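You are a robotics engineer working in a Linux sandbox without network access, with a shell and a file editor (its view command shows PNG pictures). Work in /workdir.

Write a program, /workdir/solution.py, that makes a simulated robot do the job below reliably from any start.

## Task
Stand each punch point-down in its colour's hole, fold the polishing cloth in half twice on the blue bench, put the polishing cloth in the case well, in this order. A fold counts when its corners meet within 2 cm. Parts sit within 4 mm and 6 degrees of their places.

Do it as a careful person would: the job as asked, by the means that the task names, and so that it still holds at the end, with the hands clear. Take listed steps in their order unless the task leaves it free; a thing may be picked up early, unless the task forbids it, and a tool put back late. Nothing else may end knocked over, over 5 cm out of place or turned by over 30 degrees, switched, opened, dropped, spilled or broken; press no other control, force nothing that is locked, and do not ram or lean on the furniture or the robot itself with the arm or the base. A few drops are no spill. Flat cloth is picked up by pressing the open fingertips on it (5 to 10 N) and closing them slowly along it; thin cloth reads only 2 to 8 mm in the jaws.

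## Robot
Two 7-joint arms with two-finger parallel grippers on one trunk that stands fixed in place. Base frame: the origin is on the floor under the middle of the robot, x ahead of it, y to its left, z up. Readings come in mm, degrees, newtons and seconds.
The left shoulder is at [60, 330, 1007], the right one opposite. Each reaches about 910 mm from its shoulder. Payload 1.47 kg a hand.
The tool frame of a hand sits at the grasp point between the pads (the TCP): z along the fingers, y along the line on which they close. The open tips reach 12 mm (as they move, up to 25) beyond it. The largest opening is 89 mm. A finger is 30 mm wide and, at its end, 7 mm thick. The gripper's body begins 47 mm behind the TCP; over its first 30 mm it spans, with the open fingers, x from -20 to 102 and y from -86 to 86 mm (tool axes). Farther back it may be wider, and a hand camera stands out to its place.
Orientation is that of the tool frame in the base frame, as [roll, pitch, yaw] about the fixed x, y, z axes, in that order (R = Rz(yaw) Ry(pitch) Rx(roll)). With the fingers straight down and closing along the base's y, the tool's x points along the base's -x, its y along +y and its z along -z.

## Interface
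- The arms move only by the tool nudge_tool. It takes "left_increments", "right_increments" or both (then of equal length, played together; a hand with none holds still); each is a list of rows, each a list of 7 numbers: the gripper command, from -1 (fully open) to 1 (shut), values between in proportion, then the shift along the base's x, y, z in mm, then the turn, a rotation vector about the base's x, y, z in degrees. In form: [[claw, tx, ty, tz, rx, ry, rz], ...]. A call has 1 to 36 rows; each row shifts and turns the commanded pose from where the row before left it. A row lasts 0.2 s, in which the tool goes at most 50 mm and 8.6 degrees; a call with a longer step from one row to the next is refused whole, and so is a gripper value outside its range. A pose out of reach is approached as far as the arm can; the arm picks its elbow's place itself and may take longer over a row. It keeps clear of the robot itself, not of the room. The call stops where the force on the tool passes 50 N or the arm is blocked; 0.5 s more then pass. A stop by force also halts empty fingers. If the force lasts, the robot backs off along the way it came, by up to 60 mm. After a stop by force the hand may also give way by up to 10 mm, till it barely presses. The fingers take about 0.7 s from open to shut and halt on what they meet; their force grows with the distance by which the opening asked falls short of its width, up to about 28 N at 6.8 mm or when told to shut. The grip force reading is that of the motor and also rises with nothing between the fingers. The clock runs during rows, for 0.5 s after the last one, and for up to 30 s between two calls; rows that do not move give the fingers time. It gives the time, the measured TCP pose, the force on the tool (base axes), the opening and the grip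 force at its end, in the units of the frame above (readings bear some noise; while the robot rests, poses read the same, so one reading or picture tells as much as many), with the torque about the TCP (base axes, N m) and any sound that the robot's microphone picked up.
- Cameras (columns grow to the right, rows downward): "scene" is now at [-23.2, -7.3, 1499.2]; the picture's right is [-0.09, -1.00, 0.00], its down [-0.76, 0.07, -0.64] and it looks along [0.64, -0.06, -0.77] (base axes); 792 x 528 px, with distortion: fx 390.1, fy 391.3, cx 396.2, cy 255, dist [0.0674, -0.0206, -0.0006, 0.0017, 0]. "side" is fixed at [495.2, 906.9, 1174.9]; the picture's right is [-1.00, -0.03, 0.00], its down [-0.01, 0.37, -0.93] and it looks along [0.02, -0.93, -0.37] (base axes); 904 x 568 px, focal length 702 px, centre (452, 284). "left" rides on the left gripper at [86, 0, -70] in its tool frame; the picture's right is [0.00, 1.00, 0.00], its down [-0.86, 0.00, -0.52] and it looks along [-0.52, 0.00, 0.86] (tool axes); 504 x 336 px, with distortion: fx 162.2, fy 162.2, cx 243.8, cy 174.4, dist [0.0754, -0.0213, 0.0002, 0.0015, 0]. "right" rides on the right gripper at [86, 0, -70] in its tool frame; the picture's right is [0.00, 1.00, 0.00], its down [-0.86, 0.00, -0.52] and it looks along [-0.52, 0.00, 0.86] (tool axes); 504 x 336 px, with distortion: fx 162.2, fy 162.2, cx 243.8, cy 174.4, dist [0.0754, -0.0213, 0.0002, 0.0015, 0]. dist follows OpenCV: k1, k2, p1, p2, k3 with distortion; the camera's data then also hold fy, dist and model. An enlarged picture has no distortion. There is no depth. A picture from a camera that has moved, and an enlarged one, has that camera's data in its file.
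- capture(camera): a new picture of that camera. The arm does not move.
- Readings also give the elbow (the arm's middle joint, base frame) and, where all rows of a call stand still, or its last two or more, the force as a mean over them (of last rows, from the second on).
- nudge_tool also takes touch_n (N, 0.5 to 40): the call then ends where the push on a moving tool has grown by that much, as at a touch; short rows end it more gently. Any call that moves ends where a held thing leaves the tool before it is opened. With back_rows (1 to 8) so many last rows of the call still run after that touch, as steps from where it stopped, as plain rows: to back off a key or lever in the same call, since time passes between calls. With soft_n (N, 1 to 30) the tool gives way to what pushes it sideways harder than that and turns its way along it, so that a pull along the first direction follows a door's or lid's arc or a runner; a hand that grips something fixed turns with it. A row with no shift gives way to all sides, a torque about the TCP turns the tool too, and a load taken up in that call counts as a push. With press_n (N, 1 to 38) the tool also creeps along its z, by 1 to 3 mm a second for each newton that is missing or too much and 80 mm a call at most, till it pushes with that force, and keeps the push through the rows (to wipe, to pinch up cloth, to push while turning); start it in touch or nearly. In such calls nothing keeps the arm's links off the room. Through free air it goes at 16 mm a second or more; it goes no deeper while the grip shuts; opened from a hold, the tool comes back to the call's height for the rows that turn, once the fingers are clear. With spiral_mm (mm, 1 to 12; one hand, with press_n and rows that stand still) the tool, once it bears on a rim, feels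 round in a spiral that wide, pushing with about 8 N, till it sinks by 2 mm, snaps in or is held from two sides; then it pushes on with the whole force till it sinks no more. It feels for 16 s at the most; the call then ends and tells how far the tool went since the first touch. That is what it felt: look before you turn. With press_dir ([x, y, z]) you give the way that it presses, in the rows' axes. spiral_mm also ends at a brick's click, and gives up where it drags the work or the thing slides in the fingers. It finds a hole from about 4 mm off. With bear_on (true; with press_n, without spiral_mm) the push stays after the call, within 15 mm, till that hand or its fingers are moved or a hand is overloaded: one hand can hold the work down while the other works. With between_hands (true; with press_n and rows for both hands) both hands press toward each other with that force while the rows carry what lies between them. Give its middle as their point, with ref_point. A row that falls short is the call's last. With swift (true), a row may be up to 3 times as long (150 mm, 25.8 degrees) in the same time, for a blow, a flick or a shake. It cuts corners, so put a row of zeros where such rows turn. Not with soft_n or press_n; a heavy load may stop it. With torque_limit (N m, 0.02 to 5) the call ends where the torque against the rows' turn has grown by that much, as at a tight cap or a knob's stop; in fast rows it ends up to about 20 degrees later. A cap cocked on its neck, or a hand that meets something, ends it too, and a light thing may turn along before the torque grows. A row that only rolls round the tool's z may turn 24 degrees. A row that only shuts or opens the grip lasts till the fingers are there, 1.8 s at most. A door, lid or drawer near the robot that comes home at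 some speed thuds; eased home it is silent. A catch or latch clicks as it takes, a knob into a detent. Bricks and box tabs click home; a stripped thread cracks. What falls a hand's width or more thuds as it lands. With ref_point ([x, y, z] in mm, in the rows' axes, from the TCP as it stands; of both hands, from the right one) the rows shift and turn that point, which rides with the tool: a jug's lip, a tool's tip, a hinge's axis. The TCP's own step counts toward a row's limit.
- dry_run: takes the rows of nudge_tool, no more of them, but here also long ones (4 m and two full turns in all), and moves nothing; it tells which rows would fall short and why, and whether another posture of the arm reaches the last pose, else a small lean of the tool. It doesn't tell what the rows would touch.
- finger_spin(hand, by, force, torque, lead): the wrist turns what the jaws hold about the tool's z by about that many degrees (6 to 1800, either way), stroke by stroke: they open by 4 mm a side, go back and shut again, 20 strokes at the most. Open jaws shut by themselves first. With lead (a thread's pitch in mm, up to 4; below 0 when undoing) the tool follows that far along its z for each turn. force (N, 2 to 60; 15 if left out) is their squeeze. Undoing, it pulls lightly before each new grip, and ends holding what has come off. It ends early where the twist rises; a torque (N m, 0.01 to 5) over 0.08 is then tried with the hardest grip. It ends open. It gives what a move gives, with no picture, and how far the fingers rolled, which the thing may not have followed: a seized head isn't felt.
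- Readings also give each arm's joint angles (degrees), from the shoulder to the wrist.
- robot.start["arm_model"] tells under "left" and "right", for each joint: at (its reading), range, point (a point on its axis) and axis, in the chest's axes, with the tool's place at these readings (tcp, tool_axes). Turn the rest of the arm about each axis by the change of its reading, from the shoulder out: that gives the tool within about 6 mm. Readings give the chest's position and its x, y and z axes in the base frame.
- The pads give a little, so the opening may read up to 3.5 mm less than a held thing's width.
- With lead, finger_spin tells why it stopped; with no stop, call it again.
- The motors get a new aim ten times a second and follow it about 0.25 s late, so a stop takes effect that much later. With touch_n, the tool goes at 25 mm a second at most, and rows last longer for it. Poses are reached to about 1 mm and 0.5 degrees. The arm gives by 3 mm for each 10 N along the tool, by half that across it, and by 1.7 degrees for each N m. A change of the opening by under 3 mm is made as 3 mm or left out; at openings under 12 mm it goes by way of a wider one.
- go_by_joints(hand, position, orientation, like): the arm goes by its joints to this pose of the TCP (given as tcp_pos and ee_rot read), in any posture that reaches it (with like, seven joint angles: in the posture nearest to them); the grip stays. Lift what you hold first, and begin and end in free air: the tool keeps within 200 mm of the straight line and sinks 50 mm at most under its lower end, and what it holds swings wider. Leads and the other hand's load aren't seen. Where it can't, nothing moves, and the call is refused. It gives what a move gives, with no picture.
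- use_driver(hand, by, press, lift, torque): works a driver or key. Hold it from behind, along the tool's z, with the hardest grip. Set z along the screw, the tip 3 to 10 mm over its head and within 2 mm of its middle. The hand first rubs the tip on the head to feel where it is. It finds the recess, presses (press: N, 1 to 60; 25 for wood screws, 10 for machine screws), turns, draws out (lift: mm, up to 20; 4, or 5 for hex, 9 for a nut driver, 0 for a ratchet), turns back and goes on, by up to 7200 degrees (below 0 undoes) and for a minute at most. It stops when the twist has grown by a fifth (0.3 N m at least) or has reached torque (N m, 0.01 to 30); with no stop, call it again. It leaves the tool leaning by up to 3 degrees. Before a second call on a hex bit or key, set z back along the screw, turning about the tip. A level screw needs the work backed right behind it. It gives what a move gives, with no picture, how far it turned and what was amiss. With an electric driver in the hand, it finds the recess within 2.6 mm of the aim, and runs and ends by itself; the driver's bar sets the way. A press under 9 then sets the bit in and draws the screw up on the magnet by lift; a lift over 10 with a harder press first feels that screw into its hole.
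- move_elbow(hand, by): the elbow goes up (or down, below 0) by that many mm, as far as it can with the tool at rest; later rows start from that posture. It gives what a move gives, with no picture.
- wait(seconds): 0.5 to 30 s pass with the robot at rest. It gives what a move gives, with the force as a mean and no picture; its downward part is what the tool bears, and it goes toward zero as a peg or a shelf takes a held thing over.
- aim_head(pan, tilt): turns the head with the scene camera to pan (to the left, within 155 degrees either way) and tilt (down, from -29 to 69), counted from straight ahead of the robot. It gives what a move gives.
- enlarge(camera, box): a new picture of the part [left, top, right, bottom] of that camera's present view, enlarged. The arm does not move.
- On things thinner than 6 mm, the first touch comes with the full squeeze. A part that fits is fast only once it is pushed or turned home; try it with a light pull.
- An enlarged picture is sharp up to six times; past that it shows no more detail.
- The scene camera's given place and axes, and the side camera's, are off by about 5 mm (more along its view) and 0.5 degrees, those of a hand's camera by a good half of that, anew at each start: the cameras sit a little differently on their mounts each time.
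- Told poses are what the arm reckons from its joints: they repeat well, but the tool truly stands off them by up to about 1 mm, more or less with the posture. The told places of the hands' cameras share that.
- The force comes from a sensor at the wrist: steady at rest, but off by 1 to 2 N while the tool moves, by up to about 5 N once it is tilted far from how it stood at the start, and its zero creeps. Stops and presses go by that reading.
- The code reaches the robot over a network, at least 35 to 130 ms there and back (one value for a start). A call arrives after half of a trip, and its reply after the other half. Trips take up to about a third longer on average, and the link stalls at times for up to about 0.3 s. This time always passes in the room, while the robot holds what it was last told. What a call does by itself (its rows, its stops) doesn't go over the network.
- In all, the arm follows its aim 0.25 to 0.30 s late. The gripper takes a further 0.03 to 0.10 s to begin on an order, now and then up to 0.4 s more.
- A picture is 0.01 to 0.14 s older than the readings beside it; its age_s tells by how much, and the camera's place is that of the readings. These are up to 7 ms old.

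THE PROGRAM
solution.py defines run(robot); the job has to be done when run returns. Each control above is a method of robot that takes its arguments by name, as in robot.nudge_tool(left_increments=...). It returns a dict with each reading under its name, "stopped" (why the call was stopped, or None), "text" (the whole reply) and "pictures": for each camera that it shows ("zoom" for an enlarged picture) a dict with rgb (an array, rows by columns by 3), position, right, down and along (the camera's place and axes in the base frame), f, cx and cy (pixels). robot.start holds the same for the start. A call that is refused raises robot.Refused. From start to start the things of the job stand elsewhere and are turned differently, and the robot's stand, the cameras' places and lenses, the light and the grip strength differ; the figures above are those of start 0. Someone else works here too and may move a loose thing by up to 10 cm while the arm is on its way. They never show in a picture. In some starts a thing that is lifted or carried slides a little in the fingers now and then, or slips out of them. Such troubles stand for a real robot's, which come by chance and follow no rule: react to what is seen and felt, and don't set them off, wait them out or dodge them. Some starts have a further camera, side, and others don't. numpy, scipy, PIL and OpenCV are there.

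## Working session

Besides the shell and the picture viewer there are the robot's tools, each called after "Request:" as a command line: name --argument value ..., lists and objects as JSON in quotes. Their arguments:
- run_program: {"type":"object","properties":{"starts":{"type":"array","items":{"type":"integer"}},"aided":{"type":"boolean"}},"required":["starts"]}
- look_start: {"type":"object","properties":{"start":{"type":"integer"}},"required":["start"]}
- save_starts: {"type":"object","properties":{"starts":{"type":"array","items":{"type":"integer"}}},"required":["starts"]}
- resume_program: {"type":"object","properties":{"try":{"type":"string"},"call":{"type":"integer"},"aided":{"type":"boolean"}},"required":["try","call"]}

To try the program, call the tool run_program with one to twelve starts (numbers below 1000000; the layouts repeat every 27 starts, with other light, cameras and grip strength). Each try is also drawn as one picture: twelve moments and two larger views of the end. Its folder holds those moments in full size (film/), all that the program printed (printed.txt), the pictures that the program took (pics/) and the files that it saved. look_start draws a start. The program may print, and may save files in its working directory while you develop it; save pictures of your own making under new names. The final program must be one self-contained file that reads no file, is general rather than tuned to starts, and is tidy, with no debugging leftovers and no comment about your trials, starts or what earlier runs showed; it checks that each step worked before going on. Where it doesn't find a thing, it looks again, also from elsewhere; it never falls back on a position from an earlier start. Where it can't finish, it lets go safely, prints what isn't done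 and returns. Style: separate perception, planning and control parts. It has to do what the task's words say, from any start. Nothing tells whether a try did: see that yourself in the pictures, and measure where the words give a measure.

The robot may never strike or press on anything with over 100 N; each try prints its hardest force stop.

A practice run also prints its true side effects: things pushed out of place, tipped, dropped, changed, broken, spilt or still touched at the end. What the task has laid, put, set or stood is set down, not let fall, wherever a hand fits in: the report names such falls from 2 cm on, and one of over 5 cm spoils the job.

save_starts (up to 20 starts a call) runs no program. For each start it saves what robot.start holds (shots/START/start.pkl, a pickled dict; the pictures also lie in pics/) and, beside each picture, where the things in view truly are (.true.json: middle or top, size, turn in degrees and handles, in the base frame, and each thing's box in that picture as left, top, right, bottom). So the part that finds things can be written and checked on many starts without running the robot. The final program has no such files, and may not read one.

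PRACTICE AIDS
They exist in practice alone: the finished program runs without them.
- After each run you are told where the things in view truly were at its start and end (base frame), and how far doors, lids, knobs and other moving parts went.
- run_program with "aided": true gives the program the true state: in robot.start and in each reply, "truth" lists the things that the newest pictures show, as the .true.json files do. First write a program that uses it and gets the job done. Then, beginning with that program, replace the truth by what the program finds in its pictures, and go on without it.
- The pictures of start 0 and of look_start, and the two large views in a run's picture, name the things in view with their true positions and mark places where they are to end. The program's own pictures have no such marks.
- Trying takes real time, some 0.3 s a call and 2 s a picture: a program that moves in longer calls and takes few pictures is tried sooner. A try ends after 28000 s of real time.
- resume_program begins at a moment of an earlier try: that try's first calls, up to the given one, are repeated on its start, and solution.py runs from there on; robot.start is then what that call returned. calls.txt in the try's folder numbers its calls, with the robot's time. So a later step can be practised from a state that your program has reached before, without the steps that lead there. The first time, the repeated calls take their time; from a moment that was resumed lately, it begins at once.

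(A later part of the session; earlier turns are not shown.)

```bash
cd /workdir && cat src/72_handling.py src/74_cloth.py
```

```text
class Handling:
    """The ways in which the hands take hold of cloth."""

    def __init__(self, rig):
        self.rig = rig

    def press(self, poses, force, opening):
        """Sets the fingertips down on the cloth."""
        rig = self.rig
        rig.opening.update(dict.fromkeys(poses, opening))
        rig.move({hand: [with_tips_at(pose, opening, height) for height in (70, 14, 3)]
                  for hand, pose in poses.items()})
        rig.jaws(poses, *[opening] * 3, press_n=force, press_dir=DOWN)

    def lift(self, hands, by=70.0):
        ways = {hand: [self.rig.raised(hand, by)] for hand in hands}
        for _ in range(3):
            if not self.rig.move(ways):
                break

    def slide(self, hand, way, opening, floor=0.0):
        """Presses on the cloth at the first pose, takes it along through the others, and lifts off."""
        rig = self.rig
        self.press({hand: way[0]}, 5.5, opening)
        level = min(tip_height(rig.pose(hand), opening), floor + 8)
        rig.go(hand, *[with_tips_at(pose, opening, level) for pose in way[1:]], step=32, press_n=5.5, press_dir=DOWN)
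        self.lift([hand])

    def dab(self, xy, yaw):
        """Presses a crease flat under two fingertips."""
        self.press({LEFT: pitched(LEFT, xy, 0, nearest(yaw, azimuth(LEFT, xy), 180))}, 20, SHOVE_OPENING)
        self.lift([LEFT], 30)

    def holds(self, hand):
        return 1.0 < self.rig.width(hand) < 25

    def squeeze(self, hands):
        """Shuts the jaws anew where they have not taken a firm hold."""
        for hand in hands:
            if self.rig.squeeze(hand) < 15:
                self.rig.jaws([hand], self.rig.width(hand) + 5, 0)
        note(" hold", *[(self.rig.width(hand), self.rig.squeeze(hand)) for hand in hands])
        return all(map(self.holds, hands))

    def pinch(self, poses):
        """Gathers flat cloth between the pressing fingertips."""
        rig = self.rig
        self.press(poses, 6, PINCH_OPENING)
        openings = np.linspace(PINCH_OPENING, 9, 12)
        swung = np.maximum(np.diff(tip_reach(openings)), 0)
        rig.play({hand: [[opening, *(pose.R @ [0.4 * (-1) ** i, 0, -out]), 0, 0, 0]
                         for i, (opening, out) in enumerate(zip(openings[1:], swung))]
                  for hand, pose in poses.items()}, press_n=6, press_dir=DOWN)
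        rig.play({hand: [[opening, 0, 0, up, 0, 0, 0] for opening, up in ((9, 2.5), (0, 0.5), (0, 0.5))]
                  for hand in poses})
        return self.squeeze(poses)

    def grip_edge(self, hand, way):
        """Takes cloth that juts over the bench's edge by its faces."""
        self.rig.go(hand, *way, opening=80.0)
        self.rig.jaws([hand], *np.linspace(70, 10, 4), 0)
        return self.squeeze([hand])

    def release(self, hands, opening=50.0):
        self.rig.jaws(hands, opening / 2, opening)
        self.lift(hands)


class ClothJob:
    """Spreads the cloth out, folds it twice and lays it in the well."""

    def __init__(self, rig, bench):
        self.rig, self.bench, self.hands = rig, bench, Handling(rig)

    def do(self):
        self.bench.locate_edge()
        self.bench.locate_cloth()
        for _ in range(4):
            self.spread()
            if self.fold_once() and self.fold_again() and self.stow():
                return
        raise Failed("the cloth is not folded and in the well")

    def shove(self, goal, by=0.0):
        """Slides the cloth as a whole, so that its middle comes to the goal."""
        bench = self.bench
        way = plan_shove(LEFT, bench.cloth.centre, np.asarray(goal, float), by, case_points(bench.case))
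        self.hands.slide(LEFT, way, SHOVE_OPENING)
        return bench.locate_cloth(goal)

    def spread(self):
        """Hangs the cloth off the bench from one corner after another until it lies flat at the folding site."""
        bench, hung = self.bench, False
        for _ in range(8):
            if is_flat(bench.cloth):
                site = plan_fold_site(bench.case, bench.edge)
                if is_flat(self.shove(site.centre, site.angle - bench.cloth.box(site.angle).angle)):
                    return
                hung = False
            self.hang(choose_corner(bench.cloth, hung))
            hung = True
        raise Failed("the cloth does not lie flat")

    def hang(self, corner):
        bench, cloth = self.bench, self.bench.cloth
        lane = hang_lane(bench.case)
        outward = bearing(corner.point - cloth.centre)
        behind = ((cloth.centre - cloth.points) @ unit(outward)).max()
        goal = np.array([bench.edge + behind - 25, lane])
        expected = goal + [length(corner.point - cloth.centre), 0]
        corner = min(self.shove(goal, -outward).corners, key=lambda k: k.doubt + 0.5 * length(k.point - expected))
        note("corner", corner.point, corner.inward, corner.doubt)
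        self.hands.slide(LEFT, plan_hang(corner, bench.edge, lane, bench.case.left_end + 110), 0)
        bench.locate_cloth([bench.edge + 215, lane])

    def fold_once(self):
        """Both hands lift the cloth by its middle line and lay the hanging halves down together."""
        rig, bench, hands = self.rig, self.bench, self.hands
        centre, angle, span = middle_line(bench.cloth, bench.cloth.box(-20).angle)
        ways = tent_ways(centre, angle, span - 2 * PINCH_INSET, bench.edge)
        for hand, way in ways.items():
            bench.travel(hand, with_tips_at(way[0], PINCH_OPENING, 70), opening=PINCH_OPENING)
        held = hands.pinch({hand: way[0] for hand, way in ways.items()})
        if held:
            rig.move({hand: way[1:] for hand, way in ways.items()}, step=25)
        hands.release(ways)
        bench.travel(RIGHT, PARK[RIGHT])
        bench.locate_cloth(centre)
        self.crease = bench.cloth.box(angle).angle
        return held and is_folded(bench.cloth, 1)

    def fold_again(self):
        """The left hand takes one end of the strip at the bench's edge and turns it over like a page."""
        rig, bench, hands = self.rig, self.bench, self.hands
        strip = self.shove([bench.edge + 170, FOLD_LANE], 90 - self.crease).box()
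        for along in (90, -90):
            hands.dab(strip.centre + along * unit(strip.angle) + (strip.size[1] / 2 - 12) * unit(strip.angle + 90),
                      strip.angle + 90)
        bench.locate_cloth(strip.centre)
        strip = self.offer(FOLD_LANE, 0)
        grip = grip_spot(strip, bench.edge)
        if hands.grip_edge(LEFT, edge_approach(LEFT, grip, strip.angle)):
            rig.go(LEFT, *page_turn(strip, grip), step=25)
        hands.release([LEFT], 60)
        square = bench.locate_cloth(strip.centre + [70, 0], 180).box()
        hands.dab(square.centre - (square.size[0] / 2 - 12) * unit(square.angle), square.angle)
        return is_folded(bench.locate_cloth(square.centre, 180), 2)

    def offer(self, lane, facing):
        """Squares the folded cloth up to the bench's edge, the side that faces that way jutting over it."""
        box = self.bench.cloth.box(facing)
        return self.shove([self.bench.edge - GRIP_GAP - GRIP_DEPTH + box.size[0] / 2, lane], -box.angle).box()

    def stow(self):
        rig, bench, hands = self.rig, self.bench, self.hands
        hand, heading, way = plan_lay(bench.case, bench.edge)[1:4]
        square = self.offer(FOLD_LANE if hand == LEFT else bench.case.left_end + 120, 90)
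        grip = grip_spot(square, bench.edge)
        if hand == RIGHT:
            bench.travel(LEFT, PARK[LEFT])
        approach = edge_approach(hand, grip, square.angle)
        bench.travel(hand, approach[0])
        if hands.grip_edge(hand, approach):
            rig.go(hand, *[leaning(hand, grip + [x, 0], height, edgewise(hand, square.angle, lean))
                           for x, height, lean in ((10, 50, 35), (70, 150, 10), (100, 300, 0))], step=30)
            rig.go(hand, *way[:2], step=35)
            note("over", hand, heading, bench.case.well); peek(hand)
            rig.go(hand, *way[2:], step=18); peek(hand)
        hands.release([hand])
        bench.travel(hand, viewpoint(hand, at_height(bench.case.well, HOLE_FLOOR), 380, azimuth(hand, bench.case.well), 25), opening=OPEN)
        rig.look(hand, circle(bench.case.well, 170, HOLE_FLOOR))
        note("cloth well")
        return True
```

```bash
cd /workdir && cat src/60_rig.py src/62_bench.py
```

```text
# ----------------------------------------------------------------------------------------------
# Control
# ----------------------------------------------------------------------------------------------

class Failed(Exception):
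    """A step of the job could not be done."""


def jaw_command(opening):
    return float(np.clip(1 - 2 * opening / OPEN, -1, 1))


def swing(hand, start, goal):
    """The turn from start to goal as (change of yaw, change of lean); the yaw goes the way round
    that keeps the wrist within its range."""
    yaws = [nearest(yaw_of(pose.R), azimuth(hand, pose.p), 360) for pose in (start, goal)]
    lean = turn("z", -yaws[1]) @ goal.R @ (turn("z", -yaws[0]) @ start.R).T
    return yaws[1] - yaws[0], Rotation.from_matrix(lean).as_rotvec(degrees=True)


def rows_needed(hand, start, goal, step):
    yaw, lean = swing(hand, start, goal)
    return int(max(1, np.ceil(length(goal.p - start.p) / step), np.ceil(np.hypot(yaw, length(lean)) / 8)))


def increments(hand, start, goal, count):
    yaw, lean = swing(hand, start, goal)
    first = yaw_of(start.R)
    axes = [turn("z", first + yaw * s) @ Rotation.from_rotvec(lean * s, degrees=True).as_matrix()
            @ turn("z", -first) @ start.R for s in np.linspace(0, 1, count + 1)]
    return [[*(goal.p - start.p) / count, *Rotation.from_matrix(b @ a.T).as_rotvec(degrees=True)]
            for a, b in zip(axes, axes[1:])]


class Rig:
    """The robot's controls, in terms of poses, openings and pictures."""

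    STILL = [0.0] * 6

    def __init__(self, robot):
        self.robot = robot
        self.state = robot.start
        self.opening = {hand: OPEN for hand in SHOULDER}
        self.mount_error = {hand: np.zeros(6) for hand in SHOULDER}
        self.wide = {}

    def pose(self, hand):
        R = Rotation.from_euler("xyz", self.state[f"{hand}_ee_rot"], degrees=True).as_matrix()
        return Pose(np.array(self.state[f"{hand}_tcp_pos"], float), R)

    def force(self, hand):
        return np.array(self.state[f"{hand}_contact_force"], float)

    def width(self, hand):
        return self.state[f"{hand}_gripper_width"]

    def squeeze(self, hand):
        return self.state[f"{hand}_finger_force"]

    def play(self, rows, **options):
        """Runs rows of [opening, shift, turn] for one or both hands; tells why it stopped, if it did."""
        count = max(map(len, rows.values()))
        for first in range(0, count, 36):
            part = {hand: own[first:first + 36] for hand, own in rows.items()}
            self.opening.update({hand: own[-1][0] for hand, own in part.items()})
            self.state = self.robot.nudge_tool(**options, **{
                f"{hand}_increments": [[jaw_command(row[0]), *map(float, row[1:])] for row in own]
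                for hand, own in part.items()})
            if self.state["stopped"]:
                break
        return self.state["stopped"]

    def move(self, ways, step=48.0, **options):
        """Takes each hand through its list of poses, leg by leg together."""
        rows = {hand: [] for hand in ways}
        at = {hand: self.pose(hand) for hand in ways}
        for leg in range(max(map(len, ways.values()))):
            goal = {hand: way[min(leg, len(way) - 1)] for hand, way in ways.items()}
            count = max(rows_needed(hand, at[hand], goal[hand], step) for hand in ways)
            for hand in ways:
                rows[hand] += [[self.opening[hand], *row] for row in increments(hand, at[hand], goal[hand], count)]
            at = goal
        return self.play(rows, **options)

    def go(self, hand, *poses, opening=None, **options):
        if opening is not None:
            self.opening[hand] = opening
        return self.move({hand: poses}, **options)

    def arrived(self, hand, pose, within=8.0):
        return length(self.pose(hand).p - pose.p) < within

    def raised(self, hand, by):
        pose = self.pose(hand)
        return Pose(pose.p + [0, 0, by], pose.R)

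    def jaws(self, hands, *openings, **options):
        return self.play({hand: [[opening, *self.STILL] for opening in openings] for hand in hands}, **options)

    def rest(self, hand, pose):
        """Goes by the joints, which also unwinds the arm into its usual posture."""
        angles = Rotation.from_matrix(pose.R).as_euler("xyz", degrees=True)
        try:
            self.state = self.robot.go_by_joints(hand=hand, position=pose.p.tolist(), orientation=angles.tolist(),
                                                 like=[0, -10, 0, 100, 0, 90, 0])
        except self.robot.Refused:
            self.go(hand, pose)

    def _picture(self, camera, data):
        picture = Picture(data)
        return picture.shifted(self.mount_error[camera]) if camera in SHOULDER else picture

    def capture(self, camera):
        data = self.robot.capture(camera=camera)["pictures"][camera]
        self.wide[camera] = Picture(data), self.pose(camera) if camera in SHOULDER else None
        return self._picture(camera, data)

    def look(self, camera, points):
        """An enlarged picture that just holds these points."""
        if camera not in self.wide:
            self.capture(camera)
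        wide, then = self.wide[camera]
        if then is not None:
            now = self.pose(camera)
            points = (points - now.p) @ now.R @ then.R.T + then.p
        box = [int(round(edge)) for edge in wide.frame(points)]
        return self._picture(camera, self.robot.enlarge(camera=camera, box=box)["pictures"]["zoom"])


PARK = {LEFT: Pose(np.array([330.0, 560.0, 1100.0]), pointing_down(20)),
        RIGHT: Pose(np.array([330.0, -560.0, 1100.0]), pointing_down(-20))}
WORK_AREA = np.array([620.0, -120.0])
TRAVEL_HEIGHT = BENCH_Z + 185       # the fingertips pass over everything at this height


class Bench:
    """What is known about the things on the bench, and the looks that keep it up to date."""

    def __init__(self, rig):
        self.rig = rig
        self.case = None
        self.rack = None
        self.placed = []
        self.edge = None
        self.cloth = None

    def travel(self, hand, *poses, **options):
        """Up to the travel height, across, and down to the first pose."""
        def aloft(pose):
            return Pose(pose.p + [0, 0, max(0.0, TRAVEL_HEIGHT - tip_of(pose)[2])], pose.R)

        ways = [aloft(self.rig.pose(hand)), aloft(poses[0]), *poses]
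        ways = [pose for pose, before in zip(ways, [self.rig.pose(hand)] + ways)
                if length(pose.p - before.p) > 0.5 or pose is poses[-1]]
        return self.rig.go(hand, *ways, **options)

    def overviews(self, hand):
        """Wide pictures of the bench from one place after another."""
        self.rig.rest(hand, PARK[hand])
        yield self.rig.capture("scene")
        side = 1 if hand == LEFT else -1
        for y in (150, 400, -50):
            target = np.array([620, side * y, BENCH_Z])
            self.travel(hand, viewpoint(hand, target, 450, azimuth(hand, target), 30), opening=OPEN)
            yield self.rig.capture(hand)

    def search(self, hand, find, confirm, what):
        """Looks for a thing from afar until a close look confirms the place."""
        for picture in self.overviews(hand):
            guess = find(picture)
            found = None if guess is None else confirm(guess)
            if found is not None:
                return found
        raise Failed(f"the {what} is nowhere to be seen")

    def view_case(self, hand, case, swivel=0.0, pitch=30.0, margin=30.0):
        """(picture, case) from a close look at the rings near where they are thought to be, or None."""
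        self.travel(hand, viewpoint(hand, at_height(case.middle, HOLE_TOP), 270,
                                    azimuth(hand, case.middle) + swivel, pitch))
        picture = self.rig.look(hand, np.r_[circle(case.hole(COLOURS[0]), margin, HOLE_TOP),
                                            circle(case.hole(COLOURS[-1]), margin, HOLE_TOP)])
        found = find_case(picture, case.middle, margin + 20)
        return None if found is None else (picture, found)

    def locate_case(self, hand):
        seen = self.case and self.view_case(hand, self.case, margin=110)
        self.case = (seen or self.search(hand, lambda picture: find_case(picture, WORK_AREA, 380),
                                         lambda guess: self.view_case(hand, guess, margin=60), "case"))[1]

    def calibrate(self, hand):
        """Measures how the hand's camera sits on its mount, from three looks at the rings."""
        for _ in range(3):
            sightings = [self.view_case(hand, self.case, swivel, pitch)
                         for swivel, pitch in ((-80, 0), (0, 30), (80, 0))]
            if all(sightings) and np.ptp([case.middle for _, case in sightings], axis=0).max() < 15:
                error, self.case = mount_error(sightings)
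                self.rig.mount_error[hand] += error
                note("mount", hand, error)
                return
            self.locate_case(hand)

    def view_rack(self, middle, angle, margin=30.0):
        """The rack and its punches from a close look at its side, or None."""
        wanted = [colour for colour in COLOURS if colour not in self.placed]
        target = at_height(middle, HOLE_TOP + 35)
        self.travel(RIGHT, viewpoint(RIGHT, target, 290, nearest(angle, azimuth(RIGHT, middle), 180) + 90, 0),
                    opening=OPEN)
        rack = find_rack(self.rig.look(RIGHT, circle(middle, 140 + margin, target[2])), middle, margin + 20, wanted)
        return rack if rack and rack.punches else None

    def locate_rack(self):
        seen = self.rack and self.view_rack(self.rack.middle, self.rack.angle, margin=110)
        self.rack = seen or self.search(RIGHT, lambda picture: locate_rack(picture, WORK_AREA - [0, 100], 330),
                                        lambda guess: self.view_rack(*guess, margin=50), "rack")
        note("rack", self.rack.middle, self.rack.angle, len(self.rack.punches))

    def look_down(self, xy, radius):
        """A picture of the bench round xy from the left hand, taken from straight above."""
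        pose = viewpoint(LEFT, at_height(np.asarray(xy) - [115, 0], BENCH_Z), 450, 0, 15)
        self.travel(LEFT, pose, opening=OPEN)
        return self.rig.look(LEFT, circle(xy, radius, BENCH_Z))

    def locate_edge(self):
        y = self.case.left_end + 300
        guess = find_bench_edge(self.rig.capture("scene"), [350, y - 300], 220)
        for x in ([] if guess is None else [guess + 20]) + [300, 450]:
            self.edge = find_bench_edge(self.look_down([x + 60, y], 170), [x, y], 100)
            if self.edge is not None:
                return
        raise Failed("the bench's edge is nowhere to be seen")

    def view_cloth(self, around, radius=250.0):
        """The cloth's outline from above, or None; looks again if it lies off the middle of the picture."""
        for _ in range(3):
            cloth = find_cloth(self.look_down(around, radius), around, radius + 60, self.case)
            if cloth is None or np.abs(cloth.points - around).max() < radius - 5:
                break
            around, radius = cloth.centre, 250.0
        return cloth

    def locate_cloth(self, around=None, radius=250.0):
        seen = None if around is None else self.view_cloth(np.asarray(around, float), radius)
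        self.cloth = seen or self.search(LEFT, lambda picture: find_cloth(picture, [620, 300], 560, self.case),
                                         lambda guess: self.view_cloth(guess.centre), "cloth")
        note("cloth", self.cloth.centre)
        return self.cloth
```

```bash
cd /workdir && cat src/50_plan_reach.py src/52_plan_punch.py src/70_punches.py
```

```text
# ----------------------------------------------------------------------------------------------
# Planning: places in, poses out
# ----------------------------------------------------------------------------------------------

WRIST_REACH = 618.0


def stretch(hand, pose):
    """Distance from the shoulder to the wrist that this pose asks for."""
    along = pose.R[:, 2]
    to_flange = pose.p - 247 * along - SHOULDER[hand]
    across = to_flange - along * (to_flange @ along)
    return length(to_flange - 76 * across / length(across))


def reachable(hand, pose, margin=0.0):
    swivel = abs(wrap(yaw_of(pose.R) - azimuth(hand, pose.p)))
    return stretch(hand, pose) < WRIST_REACH - margin and swivel < 150


def hand_boxes(opening):
    """The gripper as boxes (low, high) in the tool frame; it is the same on both sides of y = 0."""
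    tip, gap = tip_reach(opening), opening / 2
    boxes = [((-15.5, gap, tip - far), (15.5, gap + 7 + 0.4 * far, tip - near))
             for near, far in ((0, 8), (8, 16), (16, 26), (26, 40), (40, 72))]
    boxes += [((-20, 0, -77), (20, gap + 44, -47)),      # knuckles
              ((20, 0, -100), (102, 48, -47)),           # camera
              ((-42, 0, -250), (42, 64, -77)),           # housing
              ((-80, 0, -165), (0, 35, -95))]            # connector
    return np.array(boxes, float)


def clearance(pose, opening, points):
    """Least distance from the gripper to the points."""
    if len(points) == 0:
        return np.inf
    local = (points - pose.p) @ pose.R
    local[:, 1] = np.abs(local[:, 1])
    boxes = hand_boxes(opening)[:, None]
    outside = np.maximum(np.maximum(boxes[:, :, 0] - local, local - boxes[:, :, 1]), 0)
    return float(np.sqrt((outside ** 2).sum(-1).min()))


def punch_points(standing):
    """Points on the surface of standing punches, given as {colour: xy}."""
    rings = [circle(xy, PUNCH_RADIUS + 0.3, head_height(colour) - drop)
             for colour, xy in standing.items() for drop in (0, 7, 15, 30, 50)]
    return np.concatenate(rings) if rings else np.empty((0, 3))


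def viewpoint(hand, target, distance, yaw, pitch):
    """A pose whose camera looks at the target from that distance, drawn in toward the arm if need be."""
    R = pointing_down(yaw, pitch)
    pose = Pose(np.asarray(target, float) - R @ (distance * CAMERA_AXIS + CAMERA_IN_TOOL), R)
    inward = -at_height(unit(azimuth(hand, pose.p)), 0)
    for _ in range(40):
        if stretch(hand, pose) < WRIST_REACH - 10:
            break
        pose = Pose(pose.p + 10 * inward, R)
    return pose


FINGER_ROOM = 19.0          # opening with which the fingers pass along a punch
CARRY_HEIGHT = HOLE_TOP + 16


class Hold(namedtuple("Hold", "pitch offset depth")):
    """How a punch sits between the pads: it leaves their end `offset` from the middle, `depth`
    below its head, and hangs upright while the fingers lean by `pitch`."""

    def pose(self, xy, head_z, yaw):
        R = pointing_down(yaw, self.pitch)
        return Pose(at_height(xy, head_z - self.depth) - R @ [self.offset, 0, TIP], R)

    def axis(self, pose):
        return (pose.p + pose.R @ [self.offset, 0, TIP])[:2]


def best_yaw(hold, colour, xy, obstacles, yaws):
    """(clearance, yaw) for working at a hole with this hold; no yaw if it is out of reach."""
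    raised = CARRY_HEIGHT + PUNCH_LENGTH[colour]
    choices = [(min(clearance(hold.pose(xy, head_height(colour), yaw), FINGER_ROOM, obstacles), 7.0)
                - 0.004 * abs(wrap(yaw - azimuth(RIGHT, xy))), yaw)
               for yaw in yaws if reachable(RIGHT, hold.pose(xy, raised, yaw))]
    return max(choices, default=(-np.inf, None))


def yaw_at_rack(hold, colour, rack):
    """The jaws close across the rack's row, or nearly so."""
    others = {c: xy for c, xy in rack.punches.items() if c != colour}
    along = nearest(rack.angle, azimuth(RIGHT, rack.punches[colour]), 180)
    return best_yaw(hold, colour, rack.punches[colour], punch_points(others), along + np.arange(-20, 21, 10))


def yaw_at_case(hold, colour, case, placed):
    hole = case.hole(colour)
    return best_yaw(hold, colour, hole, punch_points({c: case.hole(c) for c in placed}),
                    case.angle + np.arange(0, 360, 7.5))


def plan_hold(colour, rack, case, placed):
    """The deepest and most upright hold that reaches both holes and clears the other punches."""
    best_value, best = -np.inf, None
    for pitch in range(0, 56, 5):
        for offset, depth in product((0, -6, -11), (34, 28, 23, 19, 16)):
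            hold = Hold(pitch, offset, depth)
            merit = 0.12 * depth + 0.06 * offset - 0.03 * pitch
            if merit + 5 <= best_value or offset + depth * np.sin(np.radians(pitch)) > 16:
                continue
            room = min(yaw_at_rack(hold, colour, rack)[0], yaw_at_case(hold, colour, case, placed)[0], 5)
            if room + merit > best_value:
                best_value, best = room + merit, hold
    return best


def carry_route(start, goal, rows, standing):
    """Waypoints that take a hanging punch round the standing ones. `rows` holds (middle, angle) of
    the rack's and the case's row of holes."""
    nodes = [start, goal]
    for end, (middle, angle) in zip((start, goal), rows):
        nodes += [end + side * 45 * unit(angle + 90) for side in (-1, 1)]
        nodes += [middle + along * unit(angle) + across * unit(angle + 90)
                  for along, across in product((-170, 170), (-45, 45))]
    farthest = max(length(end - SHOULDER[RIGHT][:2]) for end in (start, goal)) + 20
    nodes = np.array([node for node in nodes if length(node - SHOULDER[RIGHT][:2]) < farthest])
    cost = np.zeros((len(nodes),) * 2)
    for i, k in combinations(range(len(nodes)), 2):
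        line = np.linspace(nodes[i], nodes[k], 80)
        gap = min((np.linalg.norm(line - xy, axis=1).min() for xy in standing), default=np.inf)
        cost[i, k] = length(nodes[i] - nodes[k]) + 20 + 200 * max(0, 29 - gap)
    previous = dijkstra(cost, directed=False, indices=1, return_predecessors=True)[1]
    route = [previous[0]]
    while route[-1] != 1:
        route.append(previous[route[-1]])
    return nodes[route]


class PunchJob:
    """Moves the punches from the rack into their holes, longest first, with the right hand."""

    APPROACH_OPENING = 30.0

    def __init__(self, rig, bench):
        self.rig, self.bench = rig, bench

    def do(self):
        self.bench.locate_rack()
        for colour in sorted(COLOURS, key=PUNCH_LENGTH.get, reverse=True):
            for _ in range(5):
                if self.transfer(colour):
                    self.bench.placed.append(colour)
                    break
                self.bench.locate_rack()
            else:
                raise Failed(f"the {colour} punch does not stand in its hole")

    def holding(self):
        return 7 < self.rig.width(RIGHT) < 16

    def transfer(self, colour):
        bench = self.bench
        if colour not in bench.rack.punches:
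            return False
        hold = plan_hold(colour, bench.rack, bench.case, bench.placed)
        if hold is None:
            raise Failed(f"the {colour} punch or its hole is out of reach")
        note(colour, hold)
        return self.pick(colour, hold) and self.place(colour, hold)

    def see_punch(self, colour, xy, reach):
        points = np.r_[circle(xy, 16 + reach, head_height(colour)), circle(xy, 16 + reach, HOLE_TOP)]
        return find_punch(self.rig.look(RIGHT, points), colour, xy, reach)

    def pick(self, colour, hold):
        rig, rack, top = self.rig, self.bench.rack, head_height(colour)
        yaw = yaw_at_rack(hold, colour, rack)[1]
        self.bench.travel(RIGHT, hold.pose(rack.punches[colour], top + hold.depth + 15, yaw),
                          opening=self.APPROACH_OPENING)
        xy = self.see_punch(colour, rack.punches[colour], 7)
        note(" hover", None if xy is None else xy - rack.punches[colour])
        if xy is None:
            return False
        grasp = hold.pose(xy, top, yaw)
        rig.go(RIGHT, hold.pose(xy, top + hold.depth + 5, yaw), grasp, touch_n=8)
        if not rig.arrived(RIGHT, grasp, 3):
            return False
        rig.jaws([RIGHT], 0)
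        if not self.holding():
            rig.jaws([RIGHT], FINGER_ROOM)
            return False
        rig.go(RIGHT, hold.pose(xy, CARRY_HEIGHT + PUNCH_LENGTH[colour], yaw), step=25)
        return self.holding()

    def place(self, colour, hold):
        rig, bench, top = self.rig, self.bench, head_height(colour)
        carried = CARRY_HEIGHT + PUNCH_LENGTH[colour]
        for _ in range(4):
            case = bench.case
            yaw = yaw_at_case(hold, colour, case, bench.placed)[1]
            standing = [xy for c, xy in bench.rack.punches.items() if c != colour and c not in bench.placed]
            standing += [case.hole(c) for c in bench.placed]
            route = carry_route(hold.axis(rig.pose(RIGHT)), case.hole(colour),
                                [bench.rack[:2], (case.middle, case.angle)], standing)
            yaws = [yaw_of(rig.pose(RIGHT).R)] * (len(route) > 2) + [yaw] * len(route)
            rig.go(RIGHT, *[hold.pose(xy, carried, y) for xy, y in zip(route, yaws)], step=35)
            if not self.holding():
                return False
            hole = find_hole(rig.look(RIGHT, circle(route[-1], 32, HOLE_TOP)), colour, route[-1], 9)
            note(" over", len(route), None if hole is None else hole - route[-1], colour)
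            if hole is None:
                rig.go(RIGHT, rig.raised(RIGHT, 20))
                bench.locate_case(RIGHT)
            elif self.insert(hold, hole, top, yaw):
                rig.jaws([RIGHT], FINGER_ROOM)
                rig.go(RIGHT, hold.pose(hole, top + hold.depth + 25, yaw), step=30)
                bench.case = Case(case.middle + hole - route[-1], case.angle)
                seen = self.see_punch(colour, hole, 5)
                note(" done", None if seen is None else seen - hole, colour)
                return seen is not None
            else:
                rig.go(RIGHT, hold.pose(hole, carried, yaw), step=25)
        return False

    def insert(self, hold, xy, top, yaw):
        """Lowers the punch by feel until it stands on the floor of the hole."""
        rig = self.rig
        seated = hold.pose(xy, top, yaw)
        rig.go(RIGHT, hold.pose(xy, top + HOLE_TOP - HOLE_FLOOR + 10, yaw))
        free, aim = rig.force(RIGHT), seated.p - [0, 0, 3]
        for attempt in range(5):
            before = rig.pose(RIGHT).p[2]
            touched = rig.go(RIGHT, Pose(aim, seated.R), touch_n=7)
            above, push = rig.pose(RIGHT).p[2] - seated.p[2], rig.force(RIGHT) - free
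            note(" insert", round(above, 1), push)
            stuck = before - rig.pose(RIGHT).p[2] < 2
            if not self.holding():
                return False
            if not touched or above < 4 or (stuck and above < 22):
                return True
            if stuck:
                rig.go(RIGHT, rig.raised(RIGHT, 2))
                rig.jaws([RIGHT], 0, 0, press_n=8, press_dir=DOWN, spiral_mm=4 + 2 * attempt)
                note(" spiral", rig.state["text"][:300])
                aim[:2] = rig.pose(RIGHT).p[:2]
            else:
                aim[:2] += np.clip(0.3 * push[:2], -1.5, 1.5)
        return False
```

```bash
cd /workdir && cat src/25_case_seen.py; cat build.sh dev/head.py dev/f3.py dev/p2.py dev/show.py
```

```text
def unlike_bench(rgb):
    """0 on the blue bench, rising to 1 on grey and on warm colours."""
    r, _, b = np.moveaxis(cv2.GaussianBlur(rgb, (0, 0), 0.8), -1, 0)
    blueness = (b - r) / (b + r + 30)
    typical = np.percentile(blueness[b > 0], 80) if (b > 0).any() else 0
    return np.where(b > 0, np.clip((typical - blueness) / 0.18, 0, 1), 1).astype(np.float32)


RING_RGB = {"white": (200, 192, 186), "yellow": (205, 162, 85), "orange": (208, 112, 55), "red": (175, 55, 38),
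            "pink": (200, 140, 152), "purple": (100, 70, 132), "blue": (50, 95, 158), "green": (62, 128, 62),
            "black": (50, 45, 42)}
SLEEVE_RGB = {"white": (160, 155, 147), "yellow": (130, 92, 5), "orange": (168, 68, 3), "red": (110, 8, 4),
              "pink": (172, 102, 124), "purple": (46, 28, 68), "blue": (6, 55, 108), "green": (11, 87, 34),
              "black": (15, 14, 14)}
WOOD_RGB = (112, 74, 50)


def case_pattern(cell):
    grid = pattern_grid(Case.HALF_LENGTH, Case.BAR_HALF_WIDTH - 2, cell / 3)
    pattern = np.full(grid.shape[:2] + (3,), WOOD_RGB, np.float32)
    for colour in COLOURS:
        radius = np.linalg.norm(grid - Case([0, 0], 0).hole(colour), axis=-1)
        pattern[radius < Case.RING[1]] = RING_RGB[colour]
        pattern[radius < Case.RING[0]] = (25, 15, 10)
    return cv2.resize(pattern, None, fx=1 / 3, fy=1 / 3, interpolation=cv2.INTER_AREA)


def rim_edges(xy, radii):
    """Points on circles round a hole, with the short normals across which to compare."""
    outward = circle([0, 0], 1, 0, 40)
    points = [at_height(xy, HOLE_TOP) + radius * outward for radius in radii]
    return np.concatenate(points), 0.7 * np.concatenate([outward] * len(radii))


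def fit_edges(picture, points, normals, middle, angle, reach):
    """(middle, angle) that lay the edges of a thing, given in its own frame, on those in the picture."""
    def placed(middle, angle):
        R = turn("z", angle)
        return points @ R.T + at_height(middle, 0), normals @ R.T

    guesses = [(*snap(picture, *(a[::3] for a in placed(middle, angle + off)), reach), angle + off)
               for off in np.arange(-2, 2.1, 0.5)]
    _, shift, angle = max(guesses, key=lambda guess: guess[0])
    start = np.array([*(middle + shift), 2 * angle])
    fit = optimize.minimize(lambda p: -edge_strength(picture, *(a[None] for a in placed(p[:2], p[2] / 2)))[0],
                            start, method="Nelder-Mead", options=dict(
                                initial_simplex=start + np.vstack([np.zeros(3), 0.5 * np.eye(3)]), xatol=0.05))
    return fit.x[:2], fit.x[2] / 2


def row_edges(radii):
    """The rims of a row of nine holes, in the row's own frame."""
    rims = [rim_edges([k * PITCH, 0], radii) for k in range(-4, 5)]
    return [np.concatenate(part) for part in zip(*rims)]


def find_case(picture, around, half):
    view = TopView(picture, around, half + Case.HALF_LENGTH, HOLE_TOP, cell=3.0)
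    likeness, middle, angle = best_match(view, view.rgb, case_pattern(view.cell), np.arange(0, 360, 3))
    return Case(*fit_edges(picture, *row_edges(Case.RING), middle, angle, 3.0)) if likeness > 0.42 else None


def find_hole(picture, colour, near, reach):
    """The middle of that colour's ring, if it lies within reach of `near`."""
    strength, shift = snap(picture, *rim_edges(near, Case.RING), reach)
    return near + shift if strength > 0.42 else None


def mount_error(sightings):
    """How a hand's camera sits off its told place, from pictures of the rings taken in different poses.
    `sightings` pairs each picture with the case as found in it."""
    rings = [(picture, colour, at_height(xy, HOLE_TOP)) for picture, case in sightings for colour in COLOURS
             if (xy := find_hole(picture, colour, case.hole(colour), 2.0)) is not None]

    def misfit(p):
        true = Case(p[6:8], p[8])
        off = [picture.meet(seen, picture.shifted(p[:6]))[:2] - true.hole(colour) for picture, colour, seen in rings]
        return np.r_[np.ravel(off) / 0.8, p[:3] / 2.0, p[3:6] / 0.3]

    last = sightings[-1][1]
    fit = optimize.least_squares(misfit, [*np.zeros(6), *last.middle, last.angle], loss="soft_l1")
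    return fit.x[:6], Case(fit.x[6:8], fit.x[8])


Rack = namedtuple("Rack", "middle angle punches")
RACK_HOLE_RADIUS = 7.8


def rack_pattern(cell):
    grid = np.abs(pattern_grid(166, 40, cell))
    inside = np.clip((np.array([150.0, 25.0]) - grid) / cell + 0.5, 0, 1)
    return inside.prod(-1).astype(np.float32)


def locate_rack(picture, around, half):
    """(middle, angle) of the rack: the one long, narrow thing on the bench."""
    view = TopView(picture, around, half + 170, HOLE_TOP, 4.0)
    solid = cv2.morphologyEx(unlike_bench(view.rgb), cv2.MORPH_CLOSE, np.ones((5, 5)))
    narrow = cv2.morphologyEx(solid, cv2.MORPH_TOPHAT, cv2.getStructuringElement(cv2.MORPH_ELLIPSE, (29, 29)))
    narrow[np.linalg.norm(view.xy - around, axis=-1) > half + 150] = 0
    fit, middle, angle = best_match(view, narrow, rack_pattern(view.cell), np.arange(-90, 90, 3), cv2.TM_CCOEFF)
    if fit < 0.3 * 300 * 50 / view.cell ** 2 / 2:
        return None
    view = TopView(picture, middle, 200, HOLE_TOP, 1.0)
    return best_match(view, unlike_bench(view.rgb), rack_pattern(view.cell), angle + np.arange(-6, 6.1, 0.5),
                      cv2.TM_CCOEFF)[1:]


def tint(rgb):
    """A colour as a point that shade and glare move little: its hue, and a share of its brightness."""
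    hue, saturation, value = cv2.cvtColor(np.float32([[rgb]]) + 4, cv2.COLOR_RGB2HSV)[0, 0]
    return np.r_[1.5 * unit(hue) * np.clip((saturation - 0.15) / 0.35, 0, 1), 0.4 * np.log(value)]


def sleeve_mismatch(picture, colour, xy):
    """How unlike that colour's sleeve the picture is where the sleeve of a punch standing at xy would be."""
    heights = head_height(colour) - np.linspace(SLEEVE[0] + 6, SLEEVE[1] - 4, 12)
    toward = PUNCH_RADIUS * unit(bearing(picture.position[:2] - xy) + np.array([-25, 0, 25])).T
    seen = picture.sample(at_height(np.tile(xy + toward[:, None], (1, 12, 1)), heights))
    return length(tint(np.median(seen.reshape(-1, 3), 0)) - tint(SLEEVE_RGB[colour]))


def find_rack(picture, around, half, colours):
    """The rack, with the places of those punches among `colours` that stand in it."""
    located = locate_rack(picture, around, half)
    if located is None:
        return None
    middle, angle = fit_edges(picture, *row_edges([RACK_HOLE_RADIUS]), *located, 13.0)
    slots = middle + np.outer(np.arange(-4, 5) * PITCH, unit(angle))
    fits = [[snap(picture, *punch_edges(picture, colour, xy), 3.0) for xy in slots] for colour in colours]
    doubt = np.array([[sleeve_mismatch(picture, colour, xy + shift) + 2 * (1 - strength)
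                       for xy, (strength, shift) in zip(slots, row)] for colour, row in zip(colours, fits)])
    pairs = zip(*optimize.linear_sum_assignment(np.minimum(doubt, 1.4)))
    return Rack(middle, angle, {colours[i]: slots[k] + fits[i][k][1] for i, k in pairs if doubt[i, k] < 1.4})


def punch_edges(picture, colour, xy):
    """The edges that the camera sees on a standing punch: its sides, its head and the sleeve's ends."""
    top, facing = head_height(colour), bearing(picture.position[:2] - xy)
    points, normals = [], []
    for side in (-1, 1):
        outward = np.r_[unit(facing + side * 86), 0]
        for drop in np.linspace(2, SLEEVE[1], 24):
            points.append(at_height(xy, top - drop) + (PUNCH_RADIUS + 0.1) * outward)
            normals.append(0.5 * outward)
    for outward in circle([0, 0], 1, 0, 32):
        points.append(at_height(xy, top) + HEAD_RADIUS * outward)
        normals.append(0.5 * outward)
    for drop, angle in product(SLEEVE, np.linspace(-65, 65, 12)):
        outward = np.r_[unit(facing + angle), 0]
        points.append(at_height(xy, top - drop) + PUNCH_RADIUS * outward)
        normals.append(0.5 * outward)
    return np.array(points), np.array(normals)


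def find_punch(picture, colour, near, reach):
    """Where that colour's punch stands upright and fully down, if within reach of `near`."""
    strength, shift = snap(picture, *punch_edges(picture, colour, near), reach)
    return near + shift if strength > 0.5 and sleeve_mismatch(picture, colour, near + shift) < 1.6 else None
#!/bin/bash
cd /workdir
if [ $# = 0 ]; then cat src/*.py > solution.py; else (cat src/*.py | sed 's/^def run(robot):/def real_run(robot):/'; cat dev/head.py; for f in "$@"; do cat dev/$f.py; done) > solution.py; fi
python -m pyflakes solution.py 2>/dev/null; python -m py_compile solution.py


# ---- DEV ----
import pickle, time, sys
class Spy:
    def __init__(s, robot):
        s.r=robot; s.Refused=robot.Refused; s.log=[]; s.t0=time.time(); s.tag=''; s.truth={}; s.n=0
        s.start=robot.start if 'left_tcp_pos' in robot.start else robot.wait(seconds=0.5); s.last=s.start; s.note(robot.start)
    def note(s,r):
        for t in r.get('truth') or []: s.truth[t['name']]=t
    def __getattr__(s,name):
        def call(**k):
            r=getattr(s.r,name)(**k); s.note(r); s.n+=1
            if 'left_tcp_pos' in r:
                s.last=r
                if r['stopped'] and 'touch_n' not in k: print('STOPPED',s.n,r['time_s'],r['stopped'][:150])
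            if name in('capture','enlarge'):
                f=sys._getframe(1); names=[]
                while f: names.append(f.f_code.co_name); f=f.f_back
                who=next((n for n in names if n not in('capture','look','call','<listcomp>','<lambda>','look_down','view_cloth','locate_cloth','shove','_picture')),'')
                s.log.append(dict(tag=(s.tag or who),n=s.n,cam=k['camera'],pic=list(r['pictures'].values())[0],truth=r.get('truth'),state={a:b for a,b in s.last.items() if a not in('pictures','truth','text','arm_model')}))
            return r
        return call
    def show(s,h,tag=''):
        L=s.last; print(tag,'#%d'%s.n,L['time_s'],h[0],L[h+'_tcp_pos'],'F',L[h+'_contact_force'],'w',L[h+'_gripper_width'],L[h+'_finger_force'])
    def save(s): pickle.dump(s.log,open('log.pkl','wb'))
def true_case(T):
    c=T['gift case']; return Case(np.array(c['centre'][:2])+94*unit(c['yaw']+90),c['yaw'])
def true_punches(T): return {c:np.array(T[c+' grip punch']['centre'][:2]) for c in COLOURS if c+' grip punch' in T}
def run(robot):
    global S
    S=Spy(robot)
    try: trial(S)
    finally: S.save(); print('sim',S.last['time_s'],'real %.0f'%(time.time()-S.t0),'calls',S.n)
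def note(*a):
    out=[]; t=S.truth.get('polishing cloth')
    if a[0].startswith('cloth') and t:
        K=np.array(t['own_corners']); D=sorted(round(length(K[i]-K[j])) for i in range(4) for j in range(i))
        a=a+('| open %.2f top %d'%(t['lies_open'],t['top_z']-740),'d',D if D[0]<30 else [D[0],D[-2],D[-1]], ' '.join('%d,%d,%d'%(k[0],k[1],k[2]-740) for k in K) if D[-1]<40 else '', t['centre'] if 'well' in a[0] else '')
    for x in a:
        if isinstance(x,str) and x in COLOURS and x+' grip punch' in S.truth and a[0]==' over':
            t=S.truth[x+' grip punch']; out.append('true foot %s tilt %s'%(t['foot_top_z'][0],t['tilt']))
        elif isinstance(x,np.ndarray): out.append(str(x.round(1).tolist()))
        elif isinstance(x,float): out.append('%.1f'%x)
        else: out.append(str(x))
    print('#%d %.0f'%(S.n,S.last['time_s']),*out)
def peek(h):
    L=S.last; S.tag='peek'; p=np.array(L[h+'_tcp_pos']); w=Picture(S.r.start['pictures']['scene']) if 'pictures' in S.r.start and 'scene' in S.r.start['pictures'] else Picture(S.capture(camera='scene')['pictures']['scene'])
    S.enlarge(camera='scene',box=[int(e) for e in w.frame(np.r_[circle(p,150,p[2]),circle(p,150,740)])]); S.tag=''
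def trial(S):
    rig=Rig(S); b=Bench(rig); rig.rest(RIGHT,PARK[RIGHT]); b.locate_case(LEFT); b.calibrate(LEFT)
    ClothJob(rig,b).do()
def trial(S):
    rig=Rig(S); bench=Bench(rig)
    rig.rest(LEFT,PARK[LEFT]); bench.locate_case(RIGHT); bench.calibrate(RIGHT)
    try: PunchJob(rig,bench).do()
    except Failed as e: print('FAILED',e)
    rig.rest(RIGHT,PARK[RIGHT]); rig.capture('scene')
#!/usr/bin/env python3
import sys,glob,os,re; sys.path.insert(0,'/workdir/dev')
from vis import *
run=sys.argv[1]; cols=int(sys.argv[2]); w=int(sys.argv[3]); pat=sys.argv[4] if len(sys.argv)>4 else '.'
ims=[]
for d in sorted(glob.glob(f'/workdir/runs/{run}*')):
    n=os.path.basename(d)
    if not os.path.exists(d+'/log.pkl'): continue
    L=load(n); L=[e for e,nx in zip(L,L[1:]+[None]) if not(nx and nx['n']==e['n']+1 and nx['tag']==e['tag'] and nx['cam']==e['cam'] and e['pic'].get('dist') is not None)]
    ims+=[marked(e,n[9:]) for e in L if re.search(pat,e['tag']) and not(e['tag']=='start' and e['cam']=='scene')]
sheet(ims,cols,w,'/workdir/v/a.png')
```

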